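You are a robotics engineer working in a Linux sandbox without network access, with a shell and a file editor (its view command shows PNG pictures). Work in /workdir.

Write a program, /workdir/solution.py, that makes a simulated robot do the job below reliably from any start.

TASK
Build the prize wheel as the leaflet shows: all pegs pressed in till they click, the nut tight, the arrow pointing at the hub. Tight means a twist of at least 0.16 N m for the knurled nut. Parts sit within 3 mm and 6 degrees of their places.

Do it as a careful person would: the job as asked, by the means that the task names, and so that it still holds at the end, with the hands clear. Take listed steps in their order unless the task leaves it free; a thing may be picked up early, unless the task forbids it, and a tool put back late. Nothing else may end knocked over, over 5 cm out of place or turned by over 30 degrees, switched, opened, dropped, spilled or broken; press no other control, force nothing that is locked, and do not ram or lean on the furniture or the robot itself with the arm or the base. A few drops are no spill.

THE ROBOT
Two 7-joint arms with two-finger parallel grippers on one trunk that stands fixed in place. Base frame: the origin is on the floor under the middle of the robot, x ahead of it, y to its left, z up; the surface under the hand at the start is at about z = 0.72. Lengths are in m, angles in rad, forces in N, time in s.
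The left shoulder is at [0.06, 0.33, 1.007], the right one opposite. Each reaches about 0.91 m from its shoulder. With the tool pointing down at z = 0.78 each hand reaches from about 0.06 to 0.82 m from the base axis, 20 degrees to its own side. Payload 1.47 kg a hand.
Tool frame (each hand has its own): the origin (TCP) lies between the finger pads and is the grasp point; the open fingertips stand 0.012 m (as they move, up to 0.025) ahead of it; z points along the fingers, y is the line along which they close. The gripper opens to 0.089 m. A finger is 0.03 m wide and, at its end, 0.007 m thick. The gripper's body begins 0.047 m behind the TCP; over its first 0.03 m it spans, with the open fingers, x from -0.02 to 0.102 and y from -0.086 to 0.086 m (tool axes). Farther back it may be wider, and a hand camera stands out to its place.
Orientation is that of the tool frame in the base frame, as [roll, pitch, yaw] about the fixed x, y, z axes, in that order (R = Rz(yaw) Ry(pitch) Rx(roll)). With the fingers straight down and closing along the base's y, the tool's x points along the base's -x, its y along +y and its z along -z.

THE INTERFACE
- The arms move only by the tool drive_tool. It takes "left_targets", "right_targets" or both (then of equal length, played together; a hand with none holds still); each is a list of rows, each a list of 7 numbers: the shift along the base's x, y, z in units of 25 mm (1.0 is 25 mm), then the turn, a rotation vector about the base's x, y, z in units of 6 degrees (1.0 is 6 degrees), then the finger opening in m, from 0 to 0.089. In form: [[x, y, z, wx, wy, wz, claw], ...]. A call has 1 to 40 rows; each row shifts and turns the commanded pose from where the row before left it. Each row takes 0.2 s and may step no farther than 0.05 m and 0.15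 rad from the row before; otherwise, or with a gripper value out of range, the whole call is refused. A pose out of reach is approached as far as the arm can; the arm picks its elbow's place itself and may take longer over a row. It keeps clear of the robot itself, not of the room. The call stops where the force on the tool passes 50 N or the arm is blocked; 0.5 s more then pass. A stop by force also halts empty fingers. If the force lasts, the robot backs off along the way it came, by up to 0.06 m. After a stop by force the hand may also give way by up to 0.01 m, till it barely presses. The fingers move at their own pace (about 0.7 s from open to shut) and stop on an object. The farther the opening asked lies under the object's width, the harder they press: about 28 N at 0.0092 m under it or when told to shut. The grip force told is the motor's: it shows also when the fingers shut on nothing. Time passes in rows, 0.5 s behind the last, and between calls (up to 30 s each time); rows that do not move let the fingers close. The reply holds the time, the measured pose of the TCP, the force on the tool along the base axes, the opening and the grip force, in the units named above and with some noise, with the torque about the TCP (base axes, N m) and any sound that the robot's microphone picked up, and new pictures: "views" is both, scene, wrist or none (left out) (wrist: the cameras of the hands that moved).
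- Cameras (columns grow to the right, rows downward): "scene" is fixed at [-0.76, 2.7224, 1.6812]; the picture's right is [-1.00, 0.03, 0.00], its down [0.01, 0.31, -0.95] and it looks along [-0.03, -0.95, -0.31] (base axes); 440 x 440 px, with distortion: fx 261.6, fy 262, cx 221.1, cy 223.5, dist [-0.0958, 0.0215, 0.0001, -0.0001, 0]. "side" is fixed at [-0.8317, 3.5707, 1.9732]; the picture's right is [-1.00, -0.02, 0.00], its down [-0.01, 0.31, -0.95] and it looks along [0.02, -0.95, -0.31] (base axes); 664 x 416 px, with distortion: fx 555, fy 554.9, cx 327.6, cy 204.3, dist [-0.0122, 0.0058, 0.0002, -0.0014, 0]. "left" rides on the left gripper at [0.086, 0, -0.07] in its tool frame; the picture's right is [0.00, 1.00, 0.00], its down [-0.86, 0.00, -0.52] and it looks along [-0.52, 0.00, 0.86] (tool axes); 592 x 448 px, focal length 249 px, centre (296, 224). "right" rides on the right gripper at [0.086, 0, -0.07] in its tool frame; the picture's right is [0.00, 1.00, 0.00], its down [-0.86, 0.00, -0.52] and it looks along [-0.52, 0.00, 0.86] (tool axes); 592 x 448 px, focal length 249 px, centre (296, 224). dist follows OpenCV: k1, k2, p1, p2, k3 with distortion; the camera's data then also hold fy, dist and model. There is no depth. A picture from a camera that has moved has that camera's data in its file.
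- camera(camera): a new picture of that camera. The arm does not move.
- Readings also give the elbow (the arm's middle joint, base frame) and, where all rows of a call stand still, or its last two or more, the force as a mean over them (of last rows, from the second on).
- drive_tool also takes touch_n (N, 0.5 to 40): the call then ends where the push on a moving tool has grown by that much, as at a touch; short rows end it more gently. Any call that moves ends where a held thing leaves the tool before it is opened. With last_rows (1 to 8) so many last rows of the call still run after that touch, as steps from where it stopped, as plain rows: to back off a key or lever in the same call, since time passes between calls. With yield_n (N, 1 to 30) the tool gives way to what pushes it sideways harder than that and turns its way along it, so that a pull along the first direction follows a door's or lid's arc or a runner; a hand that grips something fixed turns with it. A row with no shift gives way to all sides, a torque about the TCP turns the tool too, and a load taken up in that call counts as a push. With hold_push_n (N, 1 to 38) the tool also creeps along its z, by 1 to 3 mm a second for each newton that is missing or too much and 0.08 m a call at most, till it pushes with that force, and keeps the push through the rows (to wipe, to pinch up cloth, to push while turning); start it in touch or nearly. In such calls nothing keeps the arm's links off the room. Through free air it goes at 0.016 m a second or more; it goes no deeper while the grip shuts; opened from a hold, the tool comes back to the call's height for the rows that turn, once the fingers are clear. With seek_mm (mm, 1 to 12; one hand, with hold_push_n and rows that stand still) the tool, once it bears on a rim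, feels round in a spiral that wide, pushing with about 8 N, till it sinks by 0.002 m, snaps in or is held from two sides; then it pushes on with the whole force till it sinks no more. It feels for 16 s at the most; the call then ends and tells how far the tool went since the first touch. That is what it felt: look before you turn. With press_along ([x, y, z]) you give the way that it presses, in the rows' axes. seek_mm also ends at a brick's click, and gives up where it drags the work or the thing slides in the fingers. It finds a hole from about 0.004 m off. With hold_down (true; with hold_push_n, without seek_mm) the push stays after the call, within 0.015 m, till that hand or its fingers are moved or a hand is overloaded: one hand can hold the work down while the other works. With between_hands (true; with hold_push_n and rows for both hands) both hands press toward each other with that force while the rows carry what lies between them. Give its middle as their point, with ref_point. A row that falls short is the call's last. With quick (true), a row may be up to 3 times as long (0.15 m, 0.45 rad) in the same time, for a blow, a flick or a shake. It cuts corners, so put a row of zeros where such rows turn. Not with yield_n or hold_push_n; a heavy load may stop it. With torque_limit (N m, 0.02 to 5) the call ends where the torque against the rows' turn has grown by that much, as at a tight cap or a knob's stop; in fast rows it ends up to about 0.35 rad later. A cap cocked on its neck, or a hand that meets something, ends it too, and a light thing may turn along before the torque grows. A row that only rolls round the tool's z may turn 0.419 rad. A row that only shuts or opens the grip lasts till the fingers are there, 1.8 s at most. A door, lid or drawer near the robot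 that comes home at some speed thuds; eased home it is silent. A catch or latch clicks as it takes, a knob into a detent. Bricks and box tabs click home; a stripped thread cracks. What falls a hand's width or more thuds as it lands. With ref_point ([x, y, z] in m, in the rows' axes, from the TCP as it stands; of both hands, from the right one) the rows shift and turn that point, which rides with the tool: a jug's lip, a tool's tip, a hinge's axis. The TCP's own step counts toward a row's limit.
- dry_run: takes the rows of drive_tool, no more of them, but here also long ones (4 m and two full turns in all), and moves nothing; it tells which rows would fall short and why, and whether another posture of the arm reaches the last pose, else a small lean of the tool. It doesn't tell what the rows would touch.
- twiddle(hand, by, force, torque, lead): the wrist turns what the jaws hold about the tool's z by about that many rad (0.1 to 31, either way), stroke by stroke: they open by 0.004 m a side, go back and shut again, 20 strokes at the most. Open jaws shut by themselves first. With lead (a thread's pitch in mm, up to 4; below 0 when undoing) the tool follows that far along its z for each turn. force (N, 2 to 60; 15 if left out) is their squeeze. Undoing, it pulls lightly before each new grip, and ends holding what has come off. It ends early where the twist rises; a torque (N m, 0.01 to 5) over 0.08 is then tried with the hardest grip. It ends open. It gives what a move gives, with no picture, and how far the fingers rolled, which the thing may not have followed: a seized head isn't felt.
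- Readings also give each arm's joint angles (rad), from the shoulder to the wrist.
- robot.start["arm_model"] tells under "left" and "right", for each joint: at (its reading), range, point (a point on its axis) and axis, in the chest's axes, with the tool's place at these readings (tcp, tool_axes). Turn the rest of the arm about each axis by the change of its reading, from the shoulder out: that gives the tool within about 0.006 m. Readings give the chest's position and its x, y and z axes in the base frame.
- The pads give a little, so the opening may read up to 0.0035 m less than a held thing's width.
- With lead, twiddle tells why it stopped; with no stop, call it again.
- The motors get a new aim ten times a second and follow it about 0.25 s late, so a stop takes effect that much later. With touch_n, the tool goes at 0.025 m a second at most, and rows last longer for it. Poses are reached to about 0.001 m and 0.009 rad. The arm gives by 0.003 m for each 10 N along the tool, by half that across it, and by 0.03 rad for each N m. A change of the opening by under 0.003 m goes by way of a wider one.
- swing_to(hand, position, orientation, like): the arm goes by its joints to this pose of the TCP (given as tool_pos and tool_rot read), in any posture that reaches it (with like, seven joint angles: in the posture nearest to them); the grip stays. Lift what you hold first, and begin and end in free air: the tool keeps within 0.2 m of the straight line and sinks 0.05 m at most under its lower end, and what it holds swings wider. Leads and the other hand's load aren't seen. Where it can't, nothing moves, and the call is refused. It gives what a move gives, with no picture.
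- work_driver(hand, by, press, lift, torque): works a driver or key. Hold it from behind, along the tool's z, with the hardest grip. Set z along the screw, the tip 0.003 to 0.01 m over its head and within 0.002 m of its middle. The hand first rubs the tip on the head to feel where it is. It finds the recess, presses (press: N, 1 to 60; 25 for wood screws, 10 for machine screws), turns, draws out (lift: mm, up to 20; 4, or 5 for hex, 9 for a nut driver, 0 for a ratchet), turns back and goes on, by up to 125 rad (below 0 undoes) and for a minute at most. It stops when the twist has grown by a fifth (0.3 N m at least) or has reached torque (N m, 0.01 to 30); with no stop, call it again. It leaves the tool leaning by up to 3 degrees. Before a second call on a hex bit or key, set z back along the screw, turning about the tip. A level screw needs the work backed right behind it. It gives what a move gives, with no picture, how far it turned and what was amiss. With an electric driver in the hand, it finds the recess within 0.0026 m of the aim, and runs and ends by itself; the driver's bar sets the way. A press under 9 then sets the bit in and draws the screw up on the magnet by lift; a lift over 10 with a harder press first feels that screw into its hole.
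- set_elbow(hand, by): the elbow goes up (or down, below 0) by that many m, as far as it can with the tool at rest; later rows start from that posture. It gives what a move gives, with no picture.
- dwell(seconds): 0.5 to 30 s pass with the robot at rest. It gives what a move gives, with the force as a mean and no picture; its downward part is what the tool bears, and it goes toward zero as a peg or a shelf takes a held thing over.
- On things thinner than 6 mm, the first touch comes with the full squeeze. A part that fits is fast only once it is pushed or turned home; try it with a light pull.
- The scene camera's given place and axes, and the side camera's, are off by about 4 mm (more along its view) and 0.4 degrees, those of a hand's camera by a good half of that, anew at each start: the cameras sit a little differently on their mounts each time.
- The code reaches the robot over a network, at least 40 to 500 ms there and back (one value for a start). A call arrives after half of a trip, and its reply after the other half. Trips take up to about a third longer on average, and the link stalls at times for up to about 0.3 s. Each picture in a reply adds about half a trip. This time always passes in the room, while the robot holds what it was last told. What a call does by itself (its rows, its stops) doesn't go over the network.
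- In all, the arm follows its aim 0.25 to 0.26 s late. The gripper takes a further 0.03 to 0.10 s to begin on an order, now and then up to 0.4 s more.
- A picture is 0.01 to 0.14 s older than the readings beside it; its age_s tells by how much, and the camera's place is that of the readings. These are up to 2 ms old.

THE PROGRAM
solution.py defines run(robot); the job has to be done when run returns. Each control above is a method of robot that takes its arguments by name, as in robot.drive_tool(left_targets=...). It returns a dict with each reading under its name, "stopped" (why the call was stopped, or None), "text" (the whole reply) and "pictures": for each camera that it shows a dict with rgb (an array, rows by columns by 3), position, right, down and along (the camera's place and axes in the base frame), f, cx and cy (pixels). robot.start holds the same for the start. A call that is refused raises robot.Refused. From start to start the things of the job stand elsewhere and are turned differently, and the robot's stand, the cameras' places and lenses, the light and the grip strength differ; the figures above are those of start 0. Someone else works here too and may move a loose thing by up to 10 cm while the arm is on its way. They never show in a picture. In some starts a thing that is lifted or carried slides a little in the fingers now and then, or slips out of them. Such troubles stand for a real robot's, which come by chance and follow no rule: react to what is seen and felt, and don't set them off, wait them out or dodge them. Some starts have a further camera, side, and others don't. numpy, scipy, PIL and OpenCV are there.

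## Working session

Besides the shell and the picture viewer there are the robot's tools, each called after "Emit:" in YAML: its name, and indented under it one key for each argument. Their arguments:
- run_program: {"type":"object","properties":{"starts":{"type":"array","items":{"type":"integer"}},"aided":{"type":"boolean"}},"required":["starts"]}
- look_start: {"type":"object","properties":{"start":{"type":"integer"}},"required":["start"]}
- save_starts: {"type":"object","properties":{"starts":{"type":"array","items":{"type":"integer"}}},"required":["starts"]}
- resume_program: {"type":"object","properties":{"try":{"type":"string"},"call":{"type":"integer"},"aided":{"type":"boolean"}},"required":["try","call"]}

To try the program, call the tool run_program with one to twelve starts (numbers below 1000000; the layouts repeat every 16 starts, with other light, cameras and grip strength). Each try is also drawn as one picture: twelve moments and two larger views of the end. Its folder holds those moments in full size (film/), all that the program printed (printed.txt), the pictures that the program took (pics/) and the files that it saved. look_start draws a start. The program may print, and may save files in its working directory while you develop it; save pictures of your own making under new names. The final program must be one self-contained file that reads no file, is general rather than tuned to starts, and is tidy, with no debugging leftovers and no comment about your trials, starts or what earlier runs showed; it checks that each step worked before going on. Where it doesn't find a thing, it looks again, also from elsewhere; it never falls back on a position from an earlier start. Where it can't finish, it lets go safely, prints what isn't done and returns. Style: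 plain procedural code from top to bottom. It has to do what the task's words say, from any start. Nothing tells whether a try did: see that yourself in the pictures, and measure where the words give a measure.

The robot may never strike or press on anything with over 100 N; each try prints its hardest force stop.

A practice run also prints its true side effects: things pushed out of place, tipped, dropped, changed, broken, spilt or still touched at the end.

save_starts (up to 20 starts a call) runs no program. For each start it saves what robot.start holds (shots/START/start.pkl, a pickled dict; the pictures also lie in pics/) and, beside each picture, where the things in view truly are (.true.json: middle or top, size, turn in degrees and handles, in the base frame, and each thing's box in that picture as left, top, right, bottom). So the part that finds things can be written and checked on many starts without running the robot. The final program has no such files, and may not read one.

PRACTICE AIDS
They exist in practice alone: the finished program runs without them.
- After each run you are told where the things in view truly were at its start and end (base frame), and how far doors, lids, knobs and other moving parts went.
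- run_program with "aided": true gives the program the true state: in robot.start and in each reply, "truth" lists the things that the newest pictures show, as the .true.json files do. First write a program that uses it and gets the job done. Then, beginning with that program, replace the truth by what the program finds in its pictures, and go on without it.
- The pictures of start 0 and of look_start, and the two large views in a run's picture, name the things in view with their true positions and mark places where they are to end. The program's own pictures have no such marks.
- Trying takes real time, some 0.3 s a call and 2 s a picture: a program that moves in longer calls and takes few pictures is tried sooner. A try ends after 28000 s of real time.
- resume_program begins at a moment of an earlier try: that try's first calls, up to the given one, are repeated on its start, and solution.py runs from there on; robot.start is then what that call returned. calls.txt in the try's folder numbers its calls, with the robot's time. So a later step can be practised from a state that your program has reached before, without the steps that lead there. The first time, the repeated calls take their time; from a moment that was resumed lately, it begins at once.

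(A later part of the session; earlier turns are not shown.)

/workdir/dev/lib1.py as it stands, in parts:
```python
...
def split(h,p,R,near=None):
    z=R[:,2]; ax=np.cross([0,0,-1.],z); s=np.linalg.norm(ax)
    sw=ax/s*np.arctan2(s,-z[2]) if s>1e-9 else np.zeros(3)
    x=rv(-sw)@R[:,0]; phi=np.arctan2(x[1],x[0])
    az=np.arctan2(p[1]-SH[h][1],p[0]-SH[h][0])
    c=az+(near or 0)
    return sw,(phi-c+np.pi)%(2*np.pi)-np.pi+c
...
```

Emit:
resume_program:
  try: "028_start169"
  call: 433

```text
start 169: the program ran to its end; ended at 612 s after 2 calls; force stops 0; side effects: none; picture: runs/030_start169/film.png
truly, at the start (base frame, m): brass bush middle [0.712, 0.238, 0.738], turned 104.0 degrees; numbered wheel middle [0.539, 0.325, 0.748], turned 11.0 degrees; pointer post middle [0.49, -0.24, 0.769], turned -90.0 degrees; arrow pointer middle [0.717, -0.302, 0.739], turned 6.0 degrees; wheel peg middle [0.469, -0.095, 0.75], turned -94.0 degrees; wheel peg middle [0.503, -0.112, 0.75], turned 160.0 degrees; wheel peg middle [0.56, -0.108, 0.75], turned -143.0 degrees; wheel peg middle [0.625, -0.141, 0.75], turned 132.0 degrees; wheel peg middle [0.442, -0.164, 0.75], turned 77.0 degrees; wheel peg middle [0.544, -0.227, 0.75], turned -65.0 degrees; wheel peg middle [0.585, -0.17, 0.75], turned -90.0 degrees; wheel peg middle [0.632, -0.195, 0.75], turned -30.0 degrees; knurled nut middle [0.544, -0.271, 0.739], turned 82.0 degrees; prize wheel base middle [0.587, 0.04, 0.771], turned -90.0 degrees; brown job board middle [0.61, 0.04, 0.732], turned -90.0 degrees
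truly, at the end (base frame, m): brass bush middle [0.565, 0.04, 0.758], turned 96.0 degrees; numbered wheel middle [0.565, 0.04, 0.78], turned -84.0 degrees; pointer post middle [0.687, 0.04, 0.789], turned -90.0 degrees; arrow pointer middle [0.66, 0.04, 0.82], turned -90.0 degrees; wheel peg middle [0.49, 0.039, 0.792], turned -101.0 degrees; wheel peg middle [0.613, -0.018, 0.792], turned 162.0 degrees; wheel peg middle [0.574, 0.114, 0.792], turned -136.0 degrees; wheel peg middle [0.64, 0.048, 0.784], turned 138.0 degrees; wheel peg middle [0.627, 0.086, 0.792], turned 69.0 degrees; wheel peg middle [0.572, -0.035, 0.784], turned -61.0 degrees; wheel peg middle [0.506, -0.003, 0.792], turned -87.0 degrees; wheel peg middle [0.524, 0.103, 0.792], turned -22.0 degrees; knurled nut middle [0.565, 0.04, 0.805], turned 83.0 degrees; prize wheel base middle [0.587, 0.04, 0.771], turned -90.0 degrees; brown job board middle [0.61, 0.04, 0.732], turned -90.0 degrees; brown mailer left front ear middle [0.556, 0.596, 0.521], turned to -0.0 degrees (shut 90.0, open 0.0)
truly, parts that move: brown mailer right front ear turns from 90 (shut) to 0 (open) degrees: -0 at the start, -0 to -0 on the way, -0 at the end; brown mailer right inner wall turns from 90 (shut) to 0 (open) degrees: 0 at the start, 0 to 0 on the way, 0 at the end; brown mailer left front ear turns from 90 (shut) to 0 (open) degrees: -0 at the start, -0 to -0 on the way, -0 at the end; brown mailer front wall turns from 90 (shut) to 0 (open) degrees: 0 at the start, 0 to 0 on the way, 0 at the end
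```

```bash
cd /workdir && cp dev/solution_final.py solution.py && md5sum solution.py runs/028_start179/solution.py && ls runs | tail -3
```

```text
ccbe4d66b87dfaf3785fbbe1745cbd02  solution.py
ccbe4d66b87dfaf3785fbbe1745cbd02  runs/028_start179/solution.py
028_start179
029_start178
030_start169
```

```bash
cd /workdir && md5sum solution.py && sed -n '335,405p' runs/028_start178/calls.txt | tr '\n' ';'; echo; echo; diff <(head -405 runs/029_start178/calls.txt) runs/028_start178/calls.txt | head -6
```

```text
ccbe4d66b87dfaf3785fbbe1745cbd02  solution.py
335 473.2 s drive_tool;336 474.0 s drive_tool;337 474.8 s drive_tool;338 475.6 s drive_tool;339 476.6 s drive_tool;340 478.6 s drive_tool;341 478.7 s camera;342 481.6 s drive_tool;343 483.7 s drive_tool;344 483.9 s camera;345 485.7 s drive_tool;346 485.8 s camera;347 488.2 s drive_tool;348 488.3 s camera;349 490.7 s drive_tool;350 490.8 s camera;351 493.1 s drive_tool;352 493.2 s camera;353 498.4 s drive_tool;354 498.5 s camera;355 499.4 s drive_tool;356 500.6 s drive_tool;357 501.6 s drive_tool;358 506.2 s drive_tool;359 506.3 s camera;360 507.3 s drive_tool;361 508.1 s drive_tool;362 508.9 s drive_tool;363 510.2 s drive_tool;364 511.0 s drive_tool;365 511.8 s drive_tool;366 512.6 s drive_tool;367 513.4 s drive_tool;368 514.2 s drive_tool;369 515.1 s drive_tool;370 515.9 s drive_tool;371 516.7 s drive_tool;372 517.5 s drive_tool;373 518.4 s drive_tool;374 519.2 s drive_tool;375 520.0 s drive_tool;376 520.8 s drive_tool;377 521.6 s drive_tool;378 522.6 s drive_tool;379 524.0 s drive_tool;380 524.1 s camera;381 526.7 s drive_tool;382 526.8 s camera;383 529.1 s drive_tool;384 529.2 s camera;385 531.6 s drive_tool;386 531.7 s camera;387 534.2 s drive_tool;388 534.3 s camera;389 537.0 s drive_tool;390 537.1 s camera;391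 538.0 s drive_tool;392 540.2 s drive_tool;393 541.2 s drive_tool;394 542.0 s drive_tool;395 543.0 s drive_tool;396 544.6 s drive_tool;397 546.2 s drive_tool;398 546.3 s camera;399 548.7 s drive_tool;400 548.8 s camera;401 551.2 s drive_tool;402 551.3 s camera;403 553.6 s drive_tool;404 553.7 s camera;405 558.2 s drive_tool;

3,4c3,4
< 3 6.3 s drive_tool
< 4 9.9 s swing_to
---
> 3 6.4 s drive_tool
> 4 10.0 s swing_to
```

Emit:
run_program:
  starts: [178,169,180,181,182,183,184,185,186,187,188,194]

```text
start 178: the program ran to its end; ended at 496 s after 372 calls; force stops 0; side effects: none; picture: runs/031_start178/film.png
truly, at the start (base frame, m): brass bush middle [0.683, 0.373, 0.738], turned -33.0 degrees; numbered wheel middle [0.513, 0.349, 0.748], turned -77.0 degrees; pointer post middle [0.49, -0.19, 0.769], turned -90.0 degrees; arrow pointer middle [0.666, -0.284, 0.743], turned -166.0 degrees; wheel peg middle [0.473, -0.05, 0.75], turned 134.0 degrees; wheel peg middle [0.547, -0.089, 0.75], turned -64.0 degrees; wheel peg middle [0.585, -0.065, 0.75], turned -90.0 degrees; wheel peg middle [0.629, -0.084, 0.75], turned 47.0 degrees; wheel peg middle [0.463, -0.133, 0.75], turned 6.0 degrees; wheel peg middle [0.508, -0.126, 0.75], turned -85.0 degrees; wheel peg middle [0.585, -0.12, 0.75], turned -90.0 degrees; wheel peg middle [0.693, -0.136, 0.75], turned 81.0 degrees; knurled nut middle [0.555, -0.173, 0.739], turned 155.0 degrees; prize wheel base middle [0.588, 0.09, 0.771], turned -90.0 degrees; brown job board middle [0.61, 0.09, 0.732], turned -90.0 degrees
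truly, at the end (base frame, m): numbered wheel middle [0.565, 0.089, 0.78], turned -89.0 degrees; pointer post middle [0.687, 0.089, 0.789], turned -90.0 degrees; wheel peg middle [0.49, 0.087, 0.784], turned 135.0 degrees; wheel peg middle [0.641, 0.091, 0.784], turned -64.0 degrees; wheel peg middle [0.62, 0.036, 0.784], turned -86.0 degrees; wheel peg middle [0.617, 0.144, 0.784], turned 3.0 degrees; wheel peg middle [0.563, 0.165, 0.783], turned -89.0 degrees; wheel peg middle [0.567, 0.013, 0.783], turned -92.0 degrees; knurled nut middle [0.565, 0.089, 0.805], turned 163.0 degrees; brown mailer front wall middle [0.555, 0.525, 0.521], turned to 0.0 degrees (shut 90.0, open 0.0); brown mailer left front ear middle [0.556, 0.646, 0.521], turned to -0.0 degrees (shut 90.0, open 0.0)
truly, parts that move: brown mailer right front ear turns from 90 (shut) to 0 (open) degrees: -0 at the start, -0 to -0 on the way, -0 at the end; brown mailer back wall turns from 90 (shut) to 0 (open) degrees: -0 at the start, -0 to -0 on the way, -0 at the end; brown mailer front wall turns from 90 (shut) to 0 (open) degrees: 0 at the start, 0 to 0 on the way, 0 at the end; brown mailer left front ear turns from 90 (shut) to 0 (open) degrees: -0 at the start, -0 to -0 on the way, -0 at the end
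bush fitted
wheel fitted
nut fitted
peg fitted
peg fitted
peg fitted
peg fitted
peg fitted
peg fitted
peg fitted
peg fitted
post fitted
arrow fitted
The prize wheel is built.

start 169: the program ran to its end; ended at 510 s after 370 calls; force stops 0; side effects: none; picture: runs/031_start169/film.png
truly, at the start (base frame, m): brass bush middle [0.712, 0.238, 0.738], turned 104.0 degrees; numbered wheel middle [0.539, 0.325, 0.748], turned 11.0 degrees; pointer post middle [0.49, -0.24, 0.769], turned -90.0 degrees; arrow pointer middle [0.717, -0.302, 0.739], turned 6.0 degrees; wheel peg middle [0.469, -0.095, 0.75], turned -94.0 degrees; wheel peg middle [0.503, -0.112, 0.75], turned 160.0 degrees; wheel peg middle [0.56, -0.108, 0.75], turned -143.0 degrees; wheel peg middle [0.625, -0.141, 0.75], turned 132.0 degrees; wheel peg middle [0.442, -0.164, 0.75], turned 77.0 degrees; wheel peg middle [0.544, -0.227, 0.75], turned -65.0 degrees; wheel peg middle [0.585, -0.17, 0.75], turned -90.0 degrees; wheel peg middle [0.632, -0.195, 0.75], turned -30.0 degrees; knurled nut middle [0.544, -0.271, 0.739], turned 82.0 degrees; prize wheel base middle [0.587, 0.04, 0.771], turned -90.0 degrees; brown job board middle [0.61, 0.04, 0.732], turned -90.0 degrees
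truly, at the end (base frame, m): numbered wheel middle [0.565, 0.04, 0.78], turned -90.0 degrees; pointer post middle [0.687, 0.04, 0.789], turned -90.0 degrees; wheel peg middle [0.512, -0.014, 0.784], turned -90.0 degrees; wheel peg middle [0.564, 0.115, 0.784], turned 162.0 degrees; wheel peg middle [0.511, 0.093, 0.784], turned -143.0 degrees; wheel peg middle [0.565, -0.036, 0.784], turned 127.0 degrees; wheel peg middle [0.618, 0.093, 0.784], turned 81.0 degrees; wheel peg middle [0.619, -0.014, 0.784], turned -68.0 degrees; wheel peg middle [0.641, 0.04, 0.783], turned -94.0 degrees; wheel peg middle [0.489, 0.039, 0.784], turned -37.0 degrees; knurled nut middle [0.565, 0.04, 0.805], turned 88.0 degrees; brown mailer left front ear middle [0.556, 0.596, 0.521], turned to -0.0 degrees (shut 90.0, open 0.0); brown mailer front wall middle [0.555, 0.475, 0.521], turned to 0.0 degrees (shut 90.0, open 0.0); patience card pack middle [0.655, -0.535, 0.54], turned -100.0 degrees
truly, parts that move: brown mailer right front ear turns from 90 (shut) to 0 (open) degrees: -0 at the start, -0 to -0 on the way, -0 at the end; brown mailer right inner wall turns from 90 (shut) to 0 (open) degrees: 0 at the start, 0 to 0 on the way, 0 at the end; brown mailer right outer wall turns from 90 (shut) to 0 (open) degrees: -0 at the start, -0 to -0 on the way, -0 at the end; brown mailer left front ear turns from 90 (shut) to 0 (open) degrees: -0 at the start, -0 to -0 on the way, -0 at the end; brown mailer front wall turns from 90 (shut) to 0 (open) degrees: 0 at the start, 0 to 0 on the way, 0 at the end
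bush fitted
wheel fitted
nut fitted
peg fitted
peg fitted
peg fitted
peg fitted
peg fitted
peg fitted
peg fitted
peg fitted
post fitted
arrow fitted
The prize wheel is built.

start 180: the program ran to its end; ended at 702 s after 512 calls; force stops 0; side effects: none; picture: runs/031_start180/film.png
truly, at the start (base frame, m): brass bush middle [0.653, 0.283, 0.738], turned 140.0 degrees; numbered wheel middle [0.492, 0.409, 0.748], turned 33.0 degrees; pointer post middle [0.49, -0.14, 0.769], turned -90.0 degrees; arrow pointer middle [0.7, -0.216, 0.739], turned -22.0 degrees; wheel peg middle [0.427, -0.019, 0.738], turned 95.0 degrees; wheel peg middle [0.54, -0.028, 0.75], turned -123.0 degrees; wheel peg middle [0.61, 0.005, 0.75], turned 88.0 degrees; wheel peg middle [0.699, 0.004, 0.75], turned 159.0 degrees; wheel peg middle [0.428, -0.065, 0.732], turned -20.0 degrees; wheel peg middle [0.509, -0.047, 0.75], turned -73.0 degrees; wheel peg middle [0.566, -0.099, 0.75], turned -146.0 degrees; wheel peg middle [0.65, -0.109, 0.75], turned -149.0 degrees; knurled nut middle [0.586, -0.174, 0.739], turned -47.0 degrees; prize wheel base middle [0.588, 0.14, 0.771], turned -90.0 degrees; brown job board middle [0.61, 0.14, 0.732], turned -90.0 degrees
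truly, at the end (base frame, m): brass bush middle [0.565, 0.139, 0.758], turned 157.0 degrees; numbered wheel middle [0.565, 0.139, 0.78], turned -92.0 degrees; pointer post middle [0.687, 0.139, 0.789], turned -90.0 degrees; arrow pointer middle [0.661, 0.139, 0.82], turned -91.0 degrees; wheel peg middle [0.617, 0.084, 0.784], turned 87.0 degrees; wheel peg middle [0.567, 0.215, 0.783], turned -133.0 degrees; wheel peg middle [0.62, 0.191, 0.784], turned 75.0 degrees; wheel peg middle [0.51, 0.087, 0.784], turned 148.0 degrees; wheel peg middle [0.513, 0.194, 0.784], turned 16.0 degrees; wheel peg middle [0.49, 0.141, 0.784], turned -88.0 degrees; wheel peg middle [0.641, 0.137, 0.784], turned -141.0 degrees; wheel peg middle [0.563, 0.063, 0.783], turned -156.0 degrees; knurled nut middle [0.565, 0.139, 0.805], turned -30.0 degrees
truly, parts that move: brown mailer left outer wall turns from 90 (shut) to 0 (open) degrees: -0 at the start, -0 to -0 on the way, -0 at the end
bush fitted
wheel fitted
nut fitted
peg fitted
peg fitted
peg fitted
peg fitted
peg fitted
peg fitted
peg fitted
peg fitted
post fitted
Setback: the arrow isn't where it was
arrow fitted
The prize wheel is built.

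start 181: the program ran to its end; ended at 565 s after 408 calls; force stops 0; side effects: none; picture: runs/031_start181/film.png
truly, at the start (base frame, m): brass bush middle [0.694, 0.275, 0.738], turned 93.0 degrees; numbered wheel middle [0.498, 0.404, 0.748], turned -167.0 degrees; pointer post middle [0.49, -0.14, 0.769], turned -90.0 degrees; arrow pointer middle [0.656, -0.215, 0.739], turned 33.0 degrees; wheel peg middle [0.415, 0.038, 0.738], turned -165.0 degrees; wheel peg middle [0.548, -0.028, 0.75], turned 87.0 degrees; wheel peg middle [0.585, -0.015, 0.75], turned -90.0 degrees; wheel peg middle [0.688, -0.038, 0.75], turned 38.0 degrees; wheel peg middle [0.421, -0.081, 0.726], turned -88.0 degrees; wheel peg middle [0.549, -0.09, 0.75], turned -126.0 degrees; wheel peg middle [0.598, -0.082, 0.75], turned -68.0 degrees; wheel peg middle [0.628, -0.1, 0.75], turned -75.0 degrees; knurled nut middle [0.57, -0.14, 0.739], turned -90.0 degrees; prize wheel base middle [0.588, 0.14, 0.771], turned -90.0 degrees; brown job board middle [0.61, 0.14, 0.732], turned -90.0 degrees
truly, at the end (base frame, m): numbered wheel middle [0.565, 0.14, 0.78], turned -90.0 degrees; pointer post middle [0.687, 0.14, 0.789], turned -90.0 degrees; arrow pointer middle [0.66, 0.14, 0.82], turned -91.0 degrees; wheel peg middle [0.618, 0.194, 0.784], turned -171.0 degrees; wheel peg middle [0.641, 0.14, 0.784], turned 88.0 degrees; wheel peg middle [0.565, 0.064, 0.784], turned -88.0 degrees; wheel peg middle [0.489, 0.14, 0.784], turned 40.0 degrees; wheel peg middle [0.511, 0.193, 0.784], turned -160.0 degrees; wheel peg middle [0.618, 0.086, 0.784], turned -121.0 degrees; wheel peg middle [0.565, 0.216, 0.784], turned -62.0 degrees; wheel peg middle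 [0.511, 0.086, 0.783], turned -65.0 degrees; knurled nut middle [0.565, 0.14, 0.805], turned -81.0 degrees; brown mailer front wall middle [0.555, 0.575, 0.521], turned to 0.0 degrees (shut 90.0, open 0.0)
truly, parts that move: brown mailer front wall turns from 90 (shut) to 0 (open) degrees: 0 at the start, 0 to 0 on the way, 0 at the end
bush fitted
wheel fitted
nut fitted
peg fitted
peg fitted
peg fitted
peg fitted
peg fitted
peg fitted
peg fitted
peg fitted
post fitted
arrow fitted
The prize wheel is built.

start 182: the program ran to its end; ended at 693 s after 510 calls; force stops 0; side effects: none; picture: runs/031_start182/film.png
truly, at the start (base frame, m): brass bush middle [0.676, 0.088, 0.738], turned 35.0 degrees; numbered wheel middle [0.55, 0.175, 0.748], turned -90.0 degrees; pointer post middle [0.49, -0.34, 0.769], turned -90.0 degrees; arrow pointer middle [0.61, -0.392, 0.739], turned -164.0 degrees; wheel peg middle [0.418, -0.229, 0.738], turned 114.0 degrees; wheel peg middle [0.555, -0.191, 0.75], turned -134.0 degrees; wheel peg middle [0.586, -0.185, 0.75], turned -5.0 degrees; wheel peg middle [0.669, -0.228, 0.75], turned 26.0 degrees; wheel peg middle [0.515, -0.285, 0.75], turned -123.0 degrees; wheel peg middle [0.542, -0.257, 0.75], turned 89.0 degrees; wheel peg middle [0.603, -0.29, 0.75], turned -2.0 degrees; wheel peg middle [0.658, -0.266, 0.75], turned 11.0 degrees; knurled nut middle [0.546, -0.337, 0.739], turned -48.0 degrees; prize wheel base middle [0.587, -0.06, 0.771], turned -90.0 degrees; brown job board middle [0.61, -0.06, 0.732], turned -90.0 degrees
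truly, at the end (base frame, m): numbered wheel middle [0.565, -0.062, 0.78], turned -90.0 degrees; pointer post middle [0.687, -0.061, 0.789], turned 0.0 degrees; arrow pointer middle [0.66, -0.062, 0.821], turned -90.0 degrees; wheel peg middle [0.511, -0.115, 0.784], turned 112.0 degrees; wheel peg middle [0.641, -0.061, 0.784], turned -125.0 degrees; wheel peg middle [0.489, -0.062, 0.784], turned -7.0 degrees; wheel peg middle [0.619, -0.115, 0.783], turned 16.0 degrees; wheel peg middle [0.565, 0.014, 0.784], turned -124.0 degrees; wheel peg middle [0.511, -0.008, 0.784], turned 93.0 degrees; wheel peg middle [0.565, -0.137, 0.784], turned -5.0 degrees; wheel peg middle [0.618, -0.008, 0.784], turned 15.0 degrees; knurled nut middle [0.565, -0.062, 0.805], turned -45.0 degrees; mouth organ middle [0.56, -0.63, 0.541], turned -84.0 degrees; brown mailer left front ear middle [0.556, 0.496, 0.521], turned to -0.0 degrees (shut 90.0, open 0.0); patience card pack middle [0.655, -0.635, 0.54], turned -100.0 degrees
truly, parts that move: brown mailer right front ear turns from 90 (shut) to 0 (open) degrees: -0 at the start, -0 to -0 on the way, -0 at the end; brown mailer front wall turns from 90 (shut) to 0 (open) degrees: 0 at the start, 0 to 0 on the way, 0 at the end; brown mailer left front ear turns from 90 (shut) to 0 (open) degrees: -0 at the start, -0 to -0 on the way, -0 at the end
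bush fitted
wheel fitted
nut fitted
peg fitted
peg fitted
peg fitted
peg fitted
peg fitted
peg fitted
peg fitted
peg fitted
Setback: the fingers are empty
post fitted
arrow fitted
The prize wheel is built.

start 183: the program ran to its end; ended at 606 s after 496 calls; force stops 0; side effects: none; picture: runs/031_start183/film.png
truly, at the start (base frame, m): brass bush middle [0.432, -0.054, 0.733], turned 155.0 degrees; numbered wheel middle [0.519, 0.255, 0.748], turned -179.0 degrees; pointer post middle [0.49, -0.29, 0.769], turned -90.0 degrees; arrow pointer middle [0.618, -0.379, 0.739], turned 94.0 degrees; wheel peg middle [0.461, -0.197, 0.75], turned 103.0 degrees; wheel peg middle [0.53, -0.165, 0.75], turned -90.0 degrees; wheel peg middle [0.622, -0.131, 0.75], turned -5.0 degrees; wheel peg middle [0.654, -0.136, 0.75], turned 50.0 degrees; wheel peg middle [0.444, -0.255, 0.75], turned -176.0 degrees; wheel peg middle [0.5, -0.226, 0.75], turned 84.0 degrees; wheel peg middle [0.585, -0.22, 0.75], turned -90.0 degrees; wheel peg middle [0.667, -0.217, 0.75], turned -134.0 degrees; knurled nut middle [0.594, -0.279, 0.739], turned -33.0 degrees; prize wheel base middle [0.587, -0.01, 0.771], turned -90.0 degrees; brown job board middle [0.61, -0.01, 0.732], turned -90.0 degrees
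truly, at the end (base frame, m): numbered wheel middle [0.565, -0.011, 0.78], turned -90.0 degrees; pointer post middle [0.687, -0.01, 0.789], turned 0.0 degrees; arrow pointer middle [0.66, -0.01, 0.821], turned -91.0 degrees; wheel peg middle [0.565, -0.087, 0.784], turned -85.0 degrees; wheel peg middle [0.618, 0.043, 0.784], turned -8.0 degrees; wheel peg middle [0.511, -0.064, 0.784], turned 84.0 degrees; wheel peg middle [0.511, 0.043, 0.784], turned 175.0 degrees; wheel peg middle [0.618, -0.064, 0.784], turned 72.0 degrees; wheel peg middle [0.489, -0.011, 0.783], turned -94.0 degrees; wheel peg middle [0.565, 0.065, 0.784], turned -127.0 degrees; knurled nut middle [0.565, -0.011, 0.805], turned -27.0 degrees; brown mailer left front ear middle [0.556, 0.546, 0.521], turned to -0.0 degrees (shut 90.0, open 0.0)
truly, parts that move: brown mailer front wall turns from 90 (shut) to 0 (open) degrees: 0 at the start, 0 to 0 on the way, 0 at the end; brown mailer left front ear turns from 90 (shut) to 0 (open) degrees: -0 at the start, -0 to -0 on the way, -0 at the end
bush fitted
wheel fitted
nut fitted
peg fitted
Setback: the fingers are empty
peg fitted
peg fitted
peg fitted
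peg fitted
peg fitted
peg fitted
peg fitted
post fitted
arrow fitted
The prize wheel is built.

start 184: the program ran to its end; ended at 644 s after 506 calls; force stops 0; side effects: none; picture: runs/031_start184/film.png
truly, at the start (base frame, m): brass bush middle [0.754, 0.209, 0.738], turned 69.0 degrees; numbered wheel middle [0.596, 0.382, 0.748], turned 104.0 degrees; pointer post middle [0.49, -0.14, 0.769], turned -90.0 degrees; arrow pointer middle [0.747, -0.111, 0.739], turned -154.0 degrees; wheel peg middle [0.454, -0.037, 0.75], turned -95.0 degrees; wheel peg middle [0.491, -0.022, 0.75], turned 39.0 degrees; wheel peg middle [0.545, -0.022, 0.75], turned -141.0 degrees; wheel peg middle [0.673, -0.003, 0.75], turned -144.0 degrees; wheel peg middle [0.456, -0.12, 0.75], turned 177.0 degrees; wheel peg middle [0.513, -0.105, 0.75], turned -4.0 degrees; wheel peg middle [0.565, -0.072, 0.75], turned 31.0 degrees; wheel peg middle [0.689, -0.117, 0.75], turned 3.0 degrees; knurled nut middle [0.59, -0.135, 0.739], turned -55.0 degrees; prize wheel base middle [0.588, 0.14, 0.771], turned -90.0 degrees; brown job board middle [0.61, 0.14, 0.732], turned -90.0 degrees
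truly, at the end (base frame, m): brass bush middle [0.564, 0.14, 0.758], turned 98.0 degrees; numbered wheel middle [0.564, 0.14, 0.78], turned -90.0 degrees; pointer post middle [0.686, 0.141, 0.789], turned -90.0 degrees; arrow pointer middle [0.659, 0.141, 0.82], turned -90.0 degrees; wheel peg middle [0.511, 0.087, 0.784], turned -96.0 degrees; wheel peg middle [0.64, 0.141, 0.784], turned 34.0 degrees; wheel peg middle [0.564, 0.065, 0.784], turned -137.0 degrees; wheel peg middle [0.618, 0.087, 0.784], turned -139.0 degrees; wheel peg middle [0.511, 0.194, 0.784], turned 175.0 degrees; wheel peg middle [0.564, 0.216, 0.783], turned -9.0 degrees; wheel peg middle [0.618, 0.194, 0.783], turned 25.0 degrees; wheel peg middle [0.488, 0.14, 0.784], turned -4.0 degrees; knurled nut middle [0.564, 0.141, 0.805], turned -53.0 degrees
bush fitted
wheel fitted
nut fitted
peg fitted
peg fitted
peg fitted
peg fitted
peg fitted
peg fitted
peg fitted
peg fitted
post fitted
arrow fitted
The prize wheel is built.

start 185: the program ran to its end; ended at 670 s after 460 calls; force stops 0; side effects: none; picture: runs/031_start185/film.png
truly, at the start (base frame, m): brass bush middle [0.712, 0.238, 0.738], turned 104.0 degrees; numbered wheel middle [0.539, 0.325, 0.748], turned 11.0 degrees; pointer post middle [0.49, -0.24, 0.769], turned -90.0 degrees; arrow pointer middle [0.717, -0.303, 0.739], turned 6.0 degrees; wheel peg middle [0.469, -0.095, 0.75], turned -94.0 degrees; wheel peg middle [0.503, -0.112, 0.75], turned 160.0 degrees; wheel peg middle [0.56, -0.108, 0.75], turned -143.0 degrees; wheel peg middle [0.625, -0.141, 0.75], turned 132.0 degrees; wheel peg middle [0.442, -0.164, 0.75], turned 77.0 degrees; wheel peg middle [0.544, -0.227,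 0.75], turned -65.0 degrees; wheel peg middle [0.585, -0.17, 0.75], turned -90.0 degrees; wheel peg middle [0.632, -0.195, 0.75], turned -30.0 degrees; knurled nut middle [0.544, -0.271, 0.739], turned 82.0 degrees; prize wheel base middle [0.588, 0.04, 0.771], turned -90.0 degrees; brown job board middle [0.61, 0.04, 0.732], turned -90.0 degrees
truly, at the end (base frame, m): brass bush middle [0.565, 0.04, 0.758], turned 98.0 degrees; numbered wheel middle [0.565, 0.04, 0.78], turned -88.0 degrees; pointer post middle [0.687, 0.039, 0.789], turned -90.0 degrees; arrow pointer middle [0.66, 0.039, 0.82], turned -90.0 degrees; wheel peg middle [0.562, 0.116, 0.784], turned -96.0 degrees; wheel peg middle [0.641, 0.042, 0.784], turned 171.0 degrees; wheel peg middle [0.568, -0.036, 0.784], turned -140.0 degrees; wheel peg middle [0.49, 0.037, 0.784], turned 140.0 degrees; wheel peg middle [0.617, 0.095, 0.784], turned 81.0 degrees; wheel peg middle [0.62, -0.012, 0.784], turned -63.0 degrees; wheel peg middle [0.513, -0.016, 0.784], turned -91.0 degrees; wheel peg middle [0.51, 0.092, 0.784], turned -30.0 degrees; knurled nut middle [0.565, 0.04, 0.805], turned 84.0 degrees
truly, parts that move: brown mailer left outer wall turns from 90 (shut) to 0 (open) degrees: -0 at the start, -0 to -0 on the way, -0 at the end
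bush fitted
wheel fitted
nut fitted
peg fitted
peg fitted
peg fitted
peg fitted
peg fitted
peg fitted
peg fitted
peg fitted
post fitted
Setback: the fingers are empty
arrow fitted
The prize wheel is built.

start 186: the program ran to its end; ended at 622 s after 417 calls; force stops 0; side effects: none; picture: runs/031_start186/film.png
truly, at the start (base frame, m): brass bush middle [0.695, 0.223, 0.738], turned 78.0 degrees; numbered wheel middle [0.491, 0.24, 0.748], turned -141.0 degrees; pointer post middle [0.49, -0.29, 0.769], turned -90.0 degrees; arrow pointer middle [0.646, -0.417, 0.734], turned -15.0 degrees; wheel peg middle [0.471, -0.135, 0.75], turned -69.0 degrees; wheel peg middle [0.504, -0.171, 0.75], turned -177.0 degrees; wheel peg middle [0.567, -0.144, 0.75], turned 8.0 degrees; wheel peg middle [0.643, -0.141, 0.75], turned -36.0 degrees; wheel peg middle [0.433, -0.218, 0.738], turned 124.0 degrees; wheel peg middle [0.535, -0.243, 0.75], turned 106.0 degrees; wheel peg middle [0.582, -0.188, 0.75], turned 115.0 degrees; wheel peg middle [0.671, -0.214, 0.75], turned -54.0 degrees; knurled nut middle [0.57, -0.29, 0.739], turned -90.0 degrees; prize wheel base middle [0.587, -0.01, 0.771], turned -90.0 degrees; brown job board middle [0.61, -0.01, 0.732], turned -90.0 degrees
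truly, at the end (base frame, m): numbered wheel middle [0.565, -0.011, 0.78], turned -91.0 degrees; pointer post middle [0.687, -0.01, 0.789], turned 0.0 degrees; arrow pointer middle [0.66, -0.01, 0.821], turned -90.0 degrees; wheel peg middle [0.489, -0.009, 0.784], turned -75.0 degrees; wheel peg middle [0.564, -0.086, 0.784], turned -176.0 degrees; wheel peg middle [0.619, 0.042, 0.784], turned -1.0 degrees; wheel peg middle [0.51, -0.063, 0.784], turned -33.0 degrees; wheel peg middle [0.512, 0.044, 0.784], turned 129.0 degrees; wheel peg middle [0.566, 0.065, 0.784], turned 99.0 degrees; wheel peg middle [0.617, -0.065, 0.784], turned 119.0 degrees; wheel peg middle [0.641, -0.012, 0.785], turned -48.0 degrees; knurled nut middle [0.565, -0.01, 0.805], turned -82.0 degrees; brown mailer left front ear middle [0.556, 0.546, 0.521], turned to -0.0 degrees (shut 90.0, open 0.0)
truly, parts that move: brown mailer right front ear turns from 90 (shut) to 0 (open) degrees: -0 at the start, -0 to -0 on the way, -0 at the end; brown mailer left front ear turns from 90 (shut) to 0 (open) degrees: -0 at the start, -0 to -0 on the way, -0 at the end
bush fitted
Setback: the wheel isn't where it was
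wheel fitted
nut fitted
peg fitted
peg fitted
peg fitted
peg fitted
peg fitted
peg fitted
peg fitted
peg fitted
post fitted
arrow fitted
The prize wheel is built.

start 187: the program ran to its end; ended at 757 s after 489 calls; force stops 0; side effects: none; picture: runs/031_start187/film.png
truly, at the start (base frame, m): brass bush middle [0.471, 0.062, 0.726], turned -145.0 degrees; numbered wheel middle [0.569, 0.339, 0.748], turned 93.0 degrees; pointer post middle [0.54, -0.19, 0.769], turned -90.0 degrees; arrow pointer middle [0.741, -0.079, 0.739], turned -26.0 degrees; wheel peg middle [0.525, -0.065, 0.75], turned -90.0 degrees; wheel peg middle [0.595, -0.05, 0.75], turned 127.0 degrees; wheel peg middle [0.635, -0.065, 0.75], turned -90.0 degrees; wheel peg middle [0.69, -0.065, 0.75], turned -90.0 degrees; wheel peg middle [0.542, -0.139, 0.75], turned 58.0 degrees; wheel peg middle [0.581, -0.148, 0.75], turned 89.0 degrees; wheel peg middle [0.67, -0.162, 0.75], turned 19.0 degrees; wheel peg middle [0.69, -0.12, 0.75], turned -90.0 degrees; knurled nut middle [0.62, -0.19, 0.739], turned -90.0 degrees; prize wheel base middle [0.638, 0.09, 0.771], turned -90.0 degrees; brown job board middle [0.66, 0.09, 0.732], turned -90.0 degrees
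truly, at the end (base frame, m): brass bush middle [0.616, 0.09, 0.758], turned -147.0 degrees; numbered wheel middle [0.616, 0.09, 0.78], turned -90.0 degrees; pointer post middle [0.738, 0.09, 0.789], turned 0.0 degrees; arrow pointer middle [0.711, 0.09, 0.82], turned -89.0 degrees; wheel peg middle [0.562, 0.143, 0.784], turned -154.0 degrees; wheel peg middle [0.67, 0.143, 0.784], turned 127.0 degrees; wheel peg middle [0.669, 0.036, 0.783], turned -108.0 degrees; wheel peg middle [0.562, 0.036, 0.784], turned -92.0 degrees; wheel peg middle [0.616, 0.166, 0.783], turned 55.0 degrees; wheel peg middle [0.692, 0.089, 0.784], turned 93.0 degrees; wheel peg middle [0.616, 0.014, 0.784], turned 14.0 degrees; wheel peg middle [0.54, 0.09, 0.784], turned -92.0 degrees; knurled nut middle [0.616, 0.09, 0.805], turned -83.0 degrees; brown mailer front wall middle [0.605, 0.525, 0.521], turned to 0.0 degrees (shut 90.0, open 0.0)
truly, parts that move: brown mailer front wall turns from 90 (shut) to 0 (open) degrees: 0 at the start, 0 to 0 on the way, 0 at the end
bush fitted
wheel fitted
nut fitted
peg fitted
peg fitted
peg fitted
Setback: the fingers are empty
peg fitted
peg fitted
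peg fitted
peg fitted
peg fitted
post fitted
Setback: the fingers are empty
arrow fitted
The prize wheel is built.

start 188: the program ran to its end; ended at 544 s after 437 calls; force stops 0; side effects: none; picture: runs/031_start188/film.png
truly, at the start (base frame, m): brass bush middle [0.748, 0.359, 0.738], turned 85.0 degrees; numbered wheel middle [0.508, 0.422, 0.748], turned 103.0 degrees; pointer post middle [0.49, -0.14, 0.769], turned -90.0 degrees; arrow pointer middle [0.707, -0.248, 0.739], turned 2.0 degrees; wheel peg middle [0.445, -0.035, 0.75], turned 153.0 degrees; wheel peg middle [0.53, -0.015, 0.75], turned -90.0 degrees; wheel peg middle [0.596, -0.041, 0.75], turned -145.0 degrees; wheel peg middle [0.617, -0.005, 0.75], turned 46.0 degrees; wheel peg middle [0.475, -0.07, 0.75], turned -90.0 degrees; wheel peg middle [0.53, -0.07, 0.75], turned -90.0 degrees; wheel peg middle [0.585, -0.07, 0.75], turned -90.0 degrees; wheel peg middle [0.64, -0.07, 0.75], turned -90.0 degrees; knurled nut middle [0.57, -0.14, 0.739], turned -90.0 degrees; prize wheel base middle [0.588, 0.14, 0.771], turned -90.0 degrees; brown job board middle [0.61, 0.14, 0.732], turned -90.0 degrees
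truly, at the end (base frame, m): numbered wheel middle [0.565, 0.14, 0.78], turned -90.0 degrees; pointer post middle [0.687, 0.14, 0.789], turned -90.0 degrees; arrow pointer middle [0.66, 0.14, 0.821], turned -90.0 degrees; wheel peg middle [0.489, 0.14, 0.784], turned 145.0 degrees; wheel peg middle [0.641, 0.14, 0.784], turned -90.0 degrees; wheel peg middle [0.511, 0.193, 0.784], turned -145.0 degrees; wheel peg middle [0.619, 0.194, 0.784], turned 39.0 degrees; wheel peg middle [0.565, 0.216, 0.784], turned -97.0 degrees; wheel peg middle [0.565, 0.064, 0.784], turned -88.0 degrees; wheel peg middle [0.512, 0.086, 0.784], turned -92.0 degrees; wheel peg middle [0.619, 0.086, 0.783], turned -106.0 degrees; knurled nut middle [0.565, 0.14, 0.805], turned -88.0 degrees; brown mailer front wall middle [0.555, 0.575, 0.521], turned to 0.0 degrees (shut 90.0, open 0.0); brown mailer right front ear middle [0.556, 0.453, 0.521], turned to -0.0 degrees (shut 90.0, open 0.0)
truly, parts that move: brown mailer right front ear turns from 90 (shut) to 0 (open) degrees: -0 at the start, -0 to -0 on the way, -0 at the end; brown mailer front wall turns from 90 (shut) to 0 (open) degrees: 0 at the start, 0 to 0 on the way, 0 at the end
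bush fitted
wheel fitted
nut fitted
peg fitted
peg fitted
peg fitted
peg fitted
peg fitted
peg fitted
peg fitted
peg fitted
post fitted
arrow fitted
The prize wheel is built.

start 194: the program ran to its end; ended at 601 s after 410 calls; force stops 0; side effects: none; picture: runs/031_start194/film.png
truly, at the start (base frame, m): brass bush middle [0.683, 0.373, 0.738], turned -33.0 degrees; numbered wheel middle [0.513, 0.349, 0.748], turned -77.0 degrees; pointer post middle [0.49, -0.19, 0.769], turned -90.0 degrees; arrow pointer middle [0.666, -0.284, 0.743], turned -166.0 degrees; wheel peg middle [0.473, -0.05, 0.75], turned 134.0 degrees; wheel peg middle [0.547, -0.089, 0.75], turned -64.0 degrees; wheel peg middle [0.585, -0.065, 0.75], turned -90.0 degrees; wheel peg middle [0.629, -0.084, 0.75], turned 47.0 degrees; wheel peg middle [0.463, -0.133, 0.75], turned 6.0 degrees; wheel peg middle [0.508, -0.126, 0.75], turned -85.0 degrees; wheel peg middle [0.585, -0.12, 0.75], turned -90.0 degrees; wheel peg middle [0.693, -0.136, 0.75], turned 81.0 degrees; knurled nut middle [0.555, -0.173, 0.739], turned 155.0 degrees; prize wheel base middle [0.588, 0.09, 0.771], turned -90.0 degrees; brown job board middle [0.61, 0.09, 0.732], turned -90.0 degrees
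truly, at the end (base frame, m): numbered wheel middle [0.565, 0.09, 0.78], turned -91.0 degrees; pointer post middle [0.687, 0.09, 0.789], turned -90.0 degrees; wheel peg middle [0.564, 0.014, 0.784], turned 140.0 degrees; wheel peg middle [0.618, 0.036, 0.784], turned -70.0 degrees; wheel peg middle [0.489, 0.091, 0.784], turned 75.0 degrees; wheel peg middle [0.619, 0.143, 0.784], turned 3.0 degrees; wheel peg middle [0.566, 0.166, 0.784], turned -87.0 degrees; wheel peg middle [0.641, 0.089, 0.783], turned -92.0 degrees; knurled nut middle [0.565, 0.09, 0.805], turned 155.0 degrees; brown mailer front wall middle [0.555, 0.525, 0.521], turned to 0.0 degrees (shut 90.0, open 0.0); brown mailer left front ear middle [0.556, 0.646, 0.521], turned to -0.0 degrees (shut 90.0, open 0.0)
truly, parts that move: brown mailer front wall turns from 90 (shut) to 0 (open) degrees: 0 at the start, 0 to 0 on the way, 0 at the end; brown mailer left front ear turns from 90 (shut) to 0 (open) degrees: -0 at the start, -0 to -0 on the way, -0 at the end
bush fitted
wheel fitted
nut fitted
peg fitted
peg fitted
peg fitted
peg fitted
peg fitted
peg fitted
peg fitted
peg fitted
post fitted
arrow fitted
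The prize wheel is built.
```

```bash
cd /workdir && cat > /tmp/ends.py <<'E'
import sys, glob, cv2, numpy as np
def sheet(out, starts, last):
    ims=[]
    for s in starts:
        for p in sorted(glob.glob(f'/workdir/runs/031_start{s}/pics/*.png'))[last]:
            im=cv2.imread(p); im=(255*(im/255.)**0.75).astype('uint8')
            cv2.putText(im,f"{s} {p.split('/')[-1]}",(5,22),0,0.7,(0,0,255),2); ims.append(cv2.resize(im,(494,374),interpolation=cv2.INTER_AREA))
    cv2.imwrite(out,np.vstack([np.hstack(ims[i:i+4]) for i in range(0,len(ims),4)]))
sheet('/tmp/ends_a.png',[178,169,183,194],slice(-4,None))
sheet('/tmp/ends_b.png',[180,181,182,184,185,186,187,188],slice(-3,-1))
E
python /tmp/ends.py; md5sum solution.py runs/031_start194/solution.py; python dev/lint.py; grep -nE "open\(|truth|pickle|imwrite|note\(" solution.py | head
```

```text
ccbe4d66b87dfaf3785fbbe1745cbd02  solution.py
ccbe4d66b87dfaf3785fbbe1745cbd02  runs/031_start194/solution.py
undefined set()
unused set()
```

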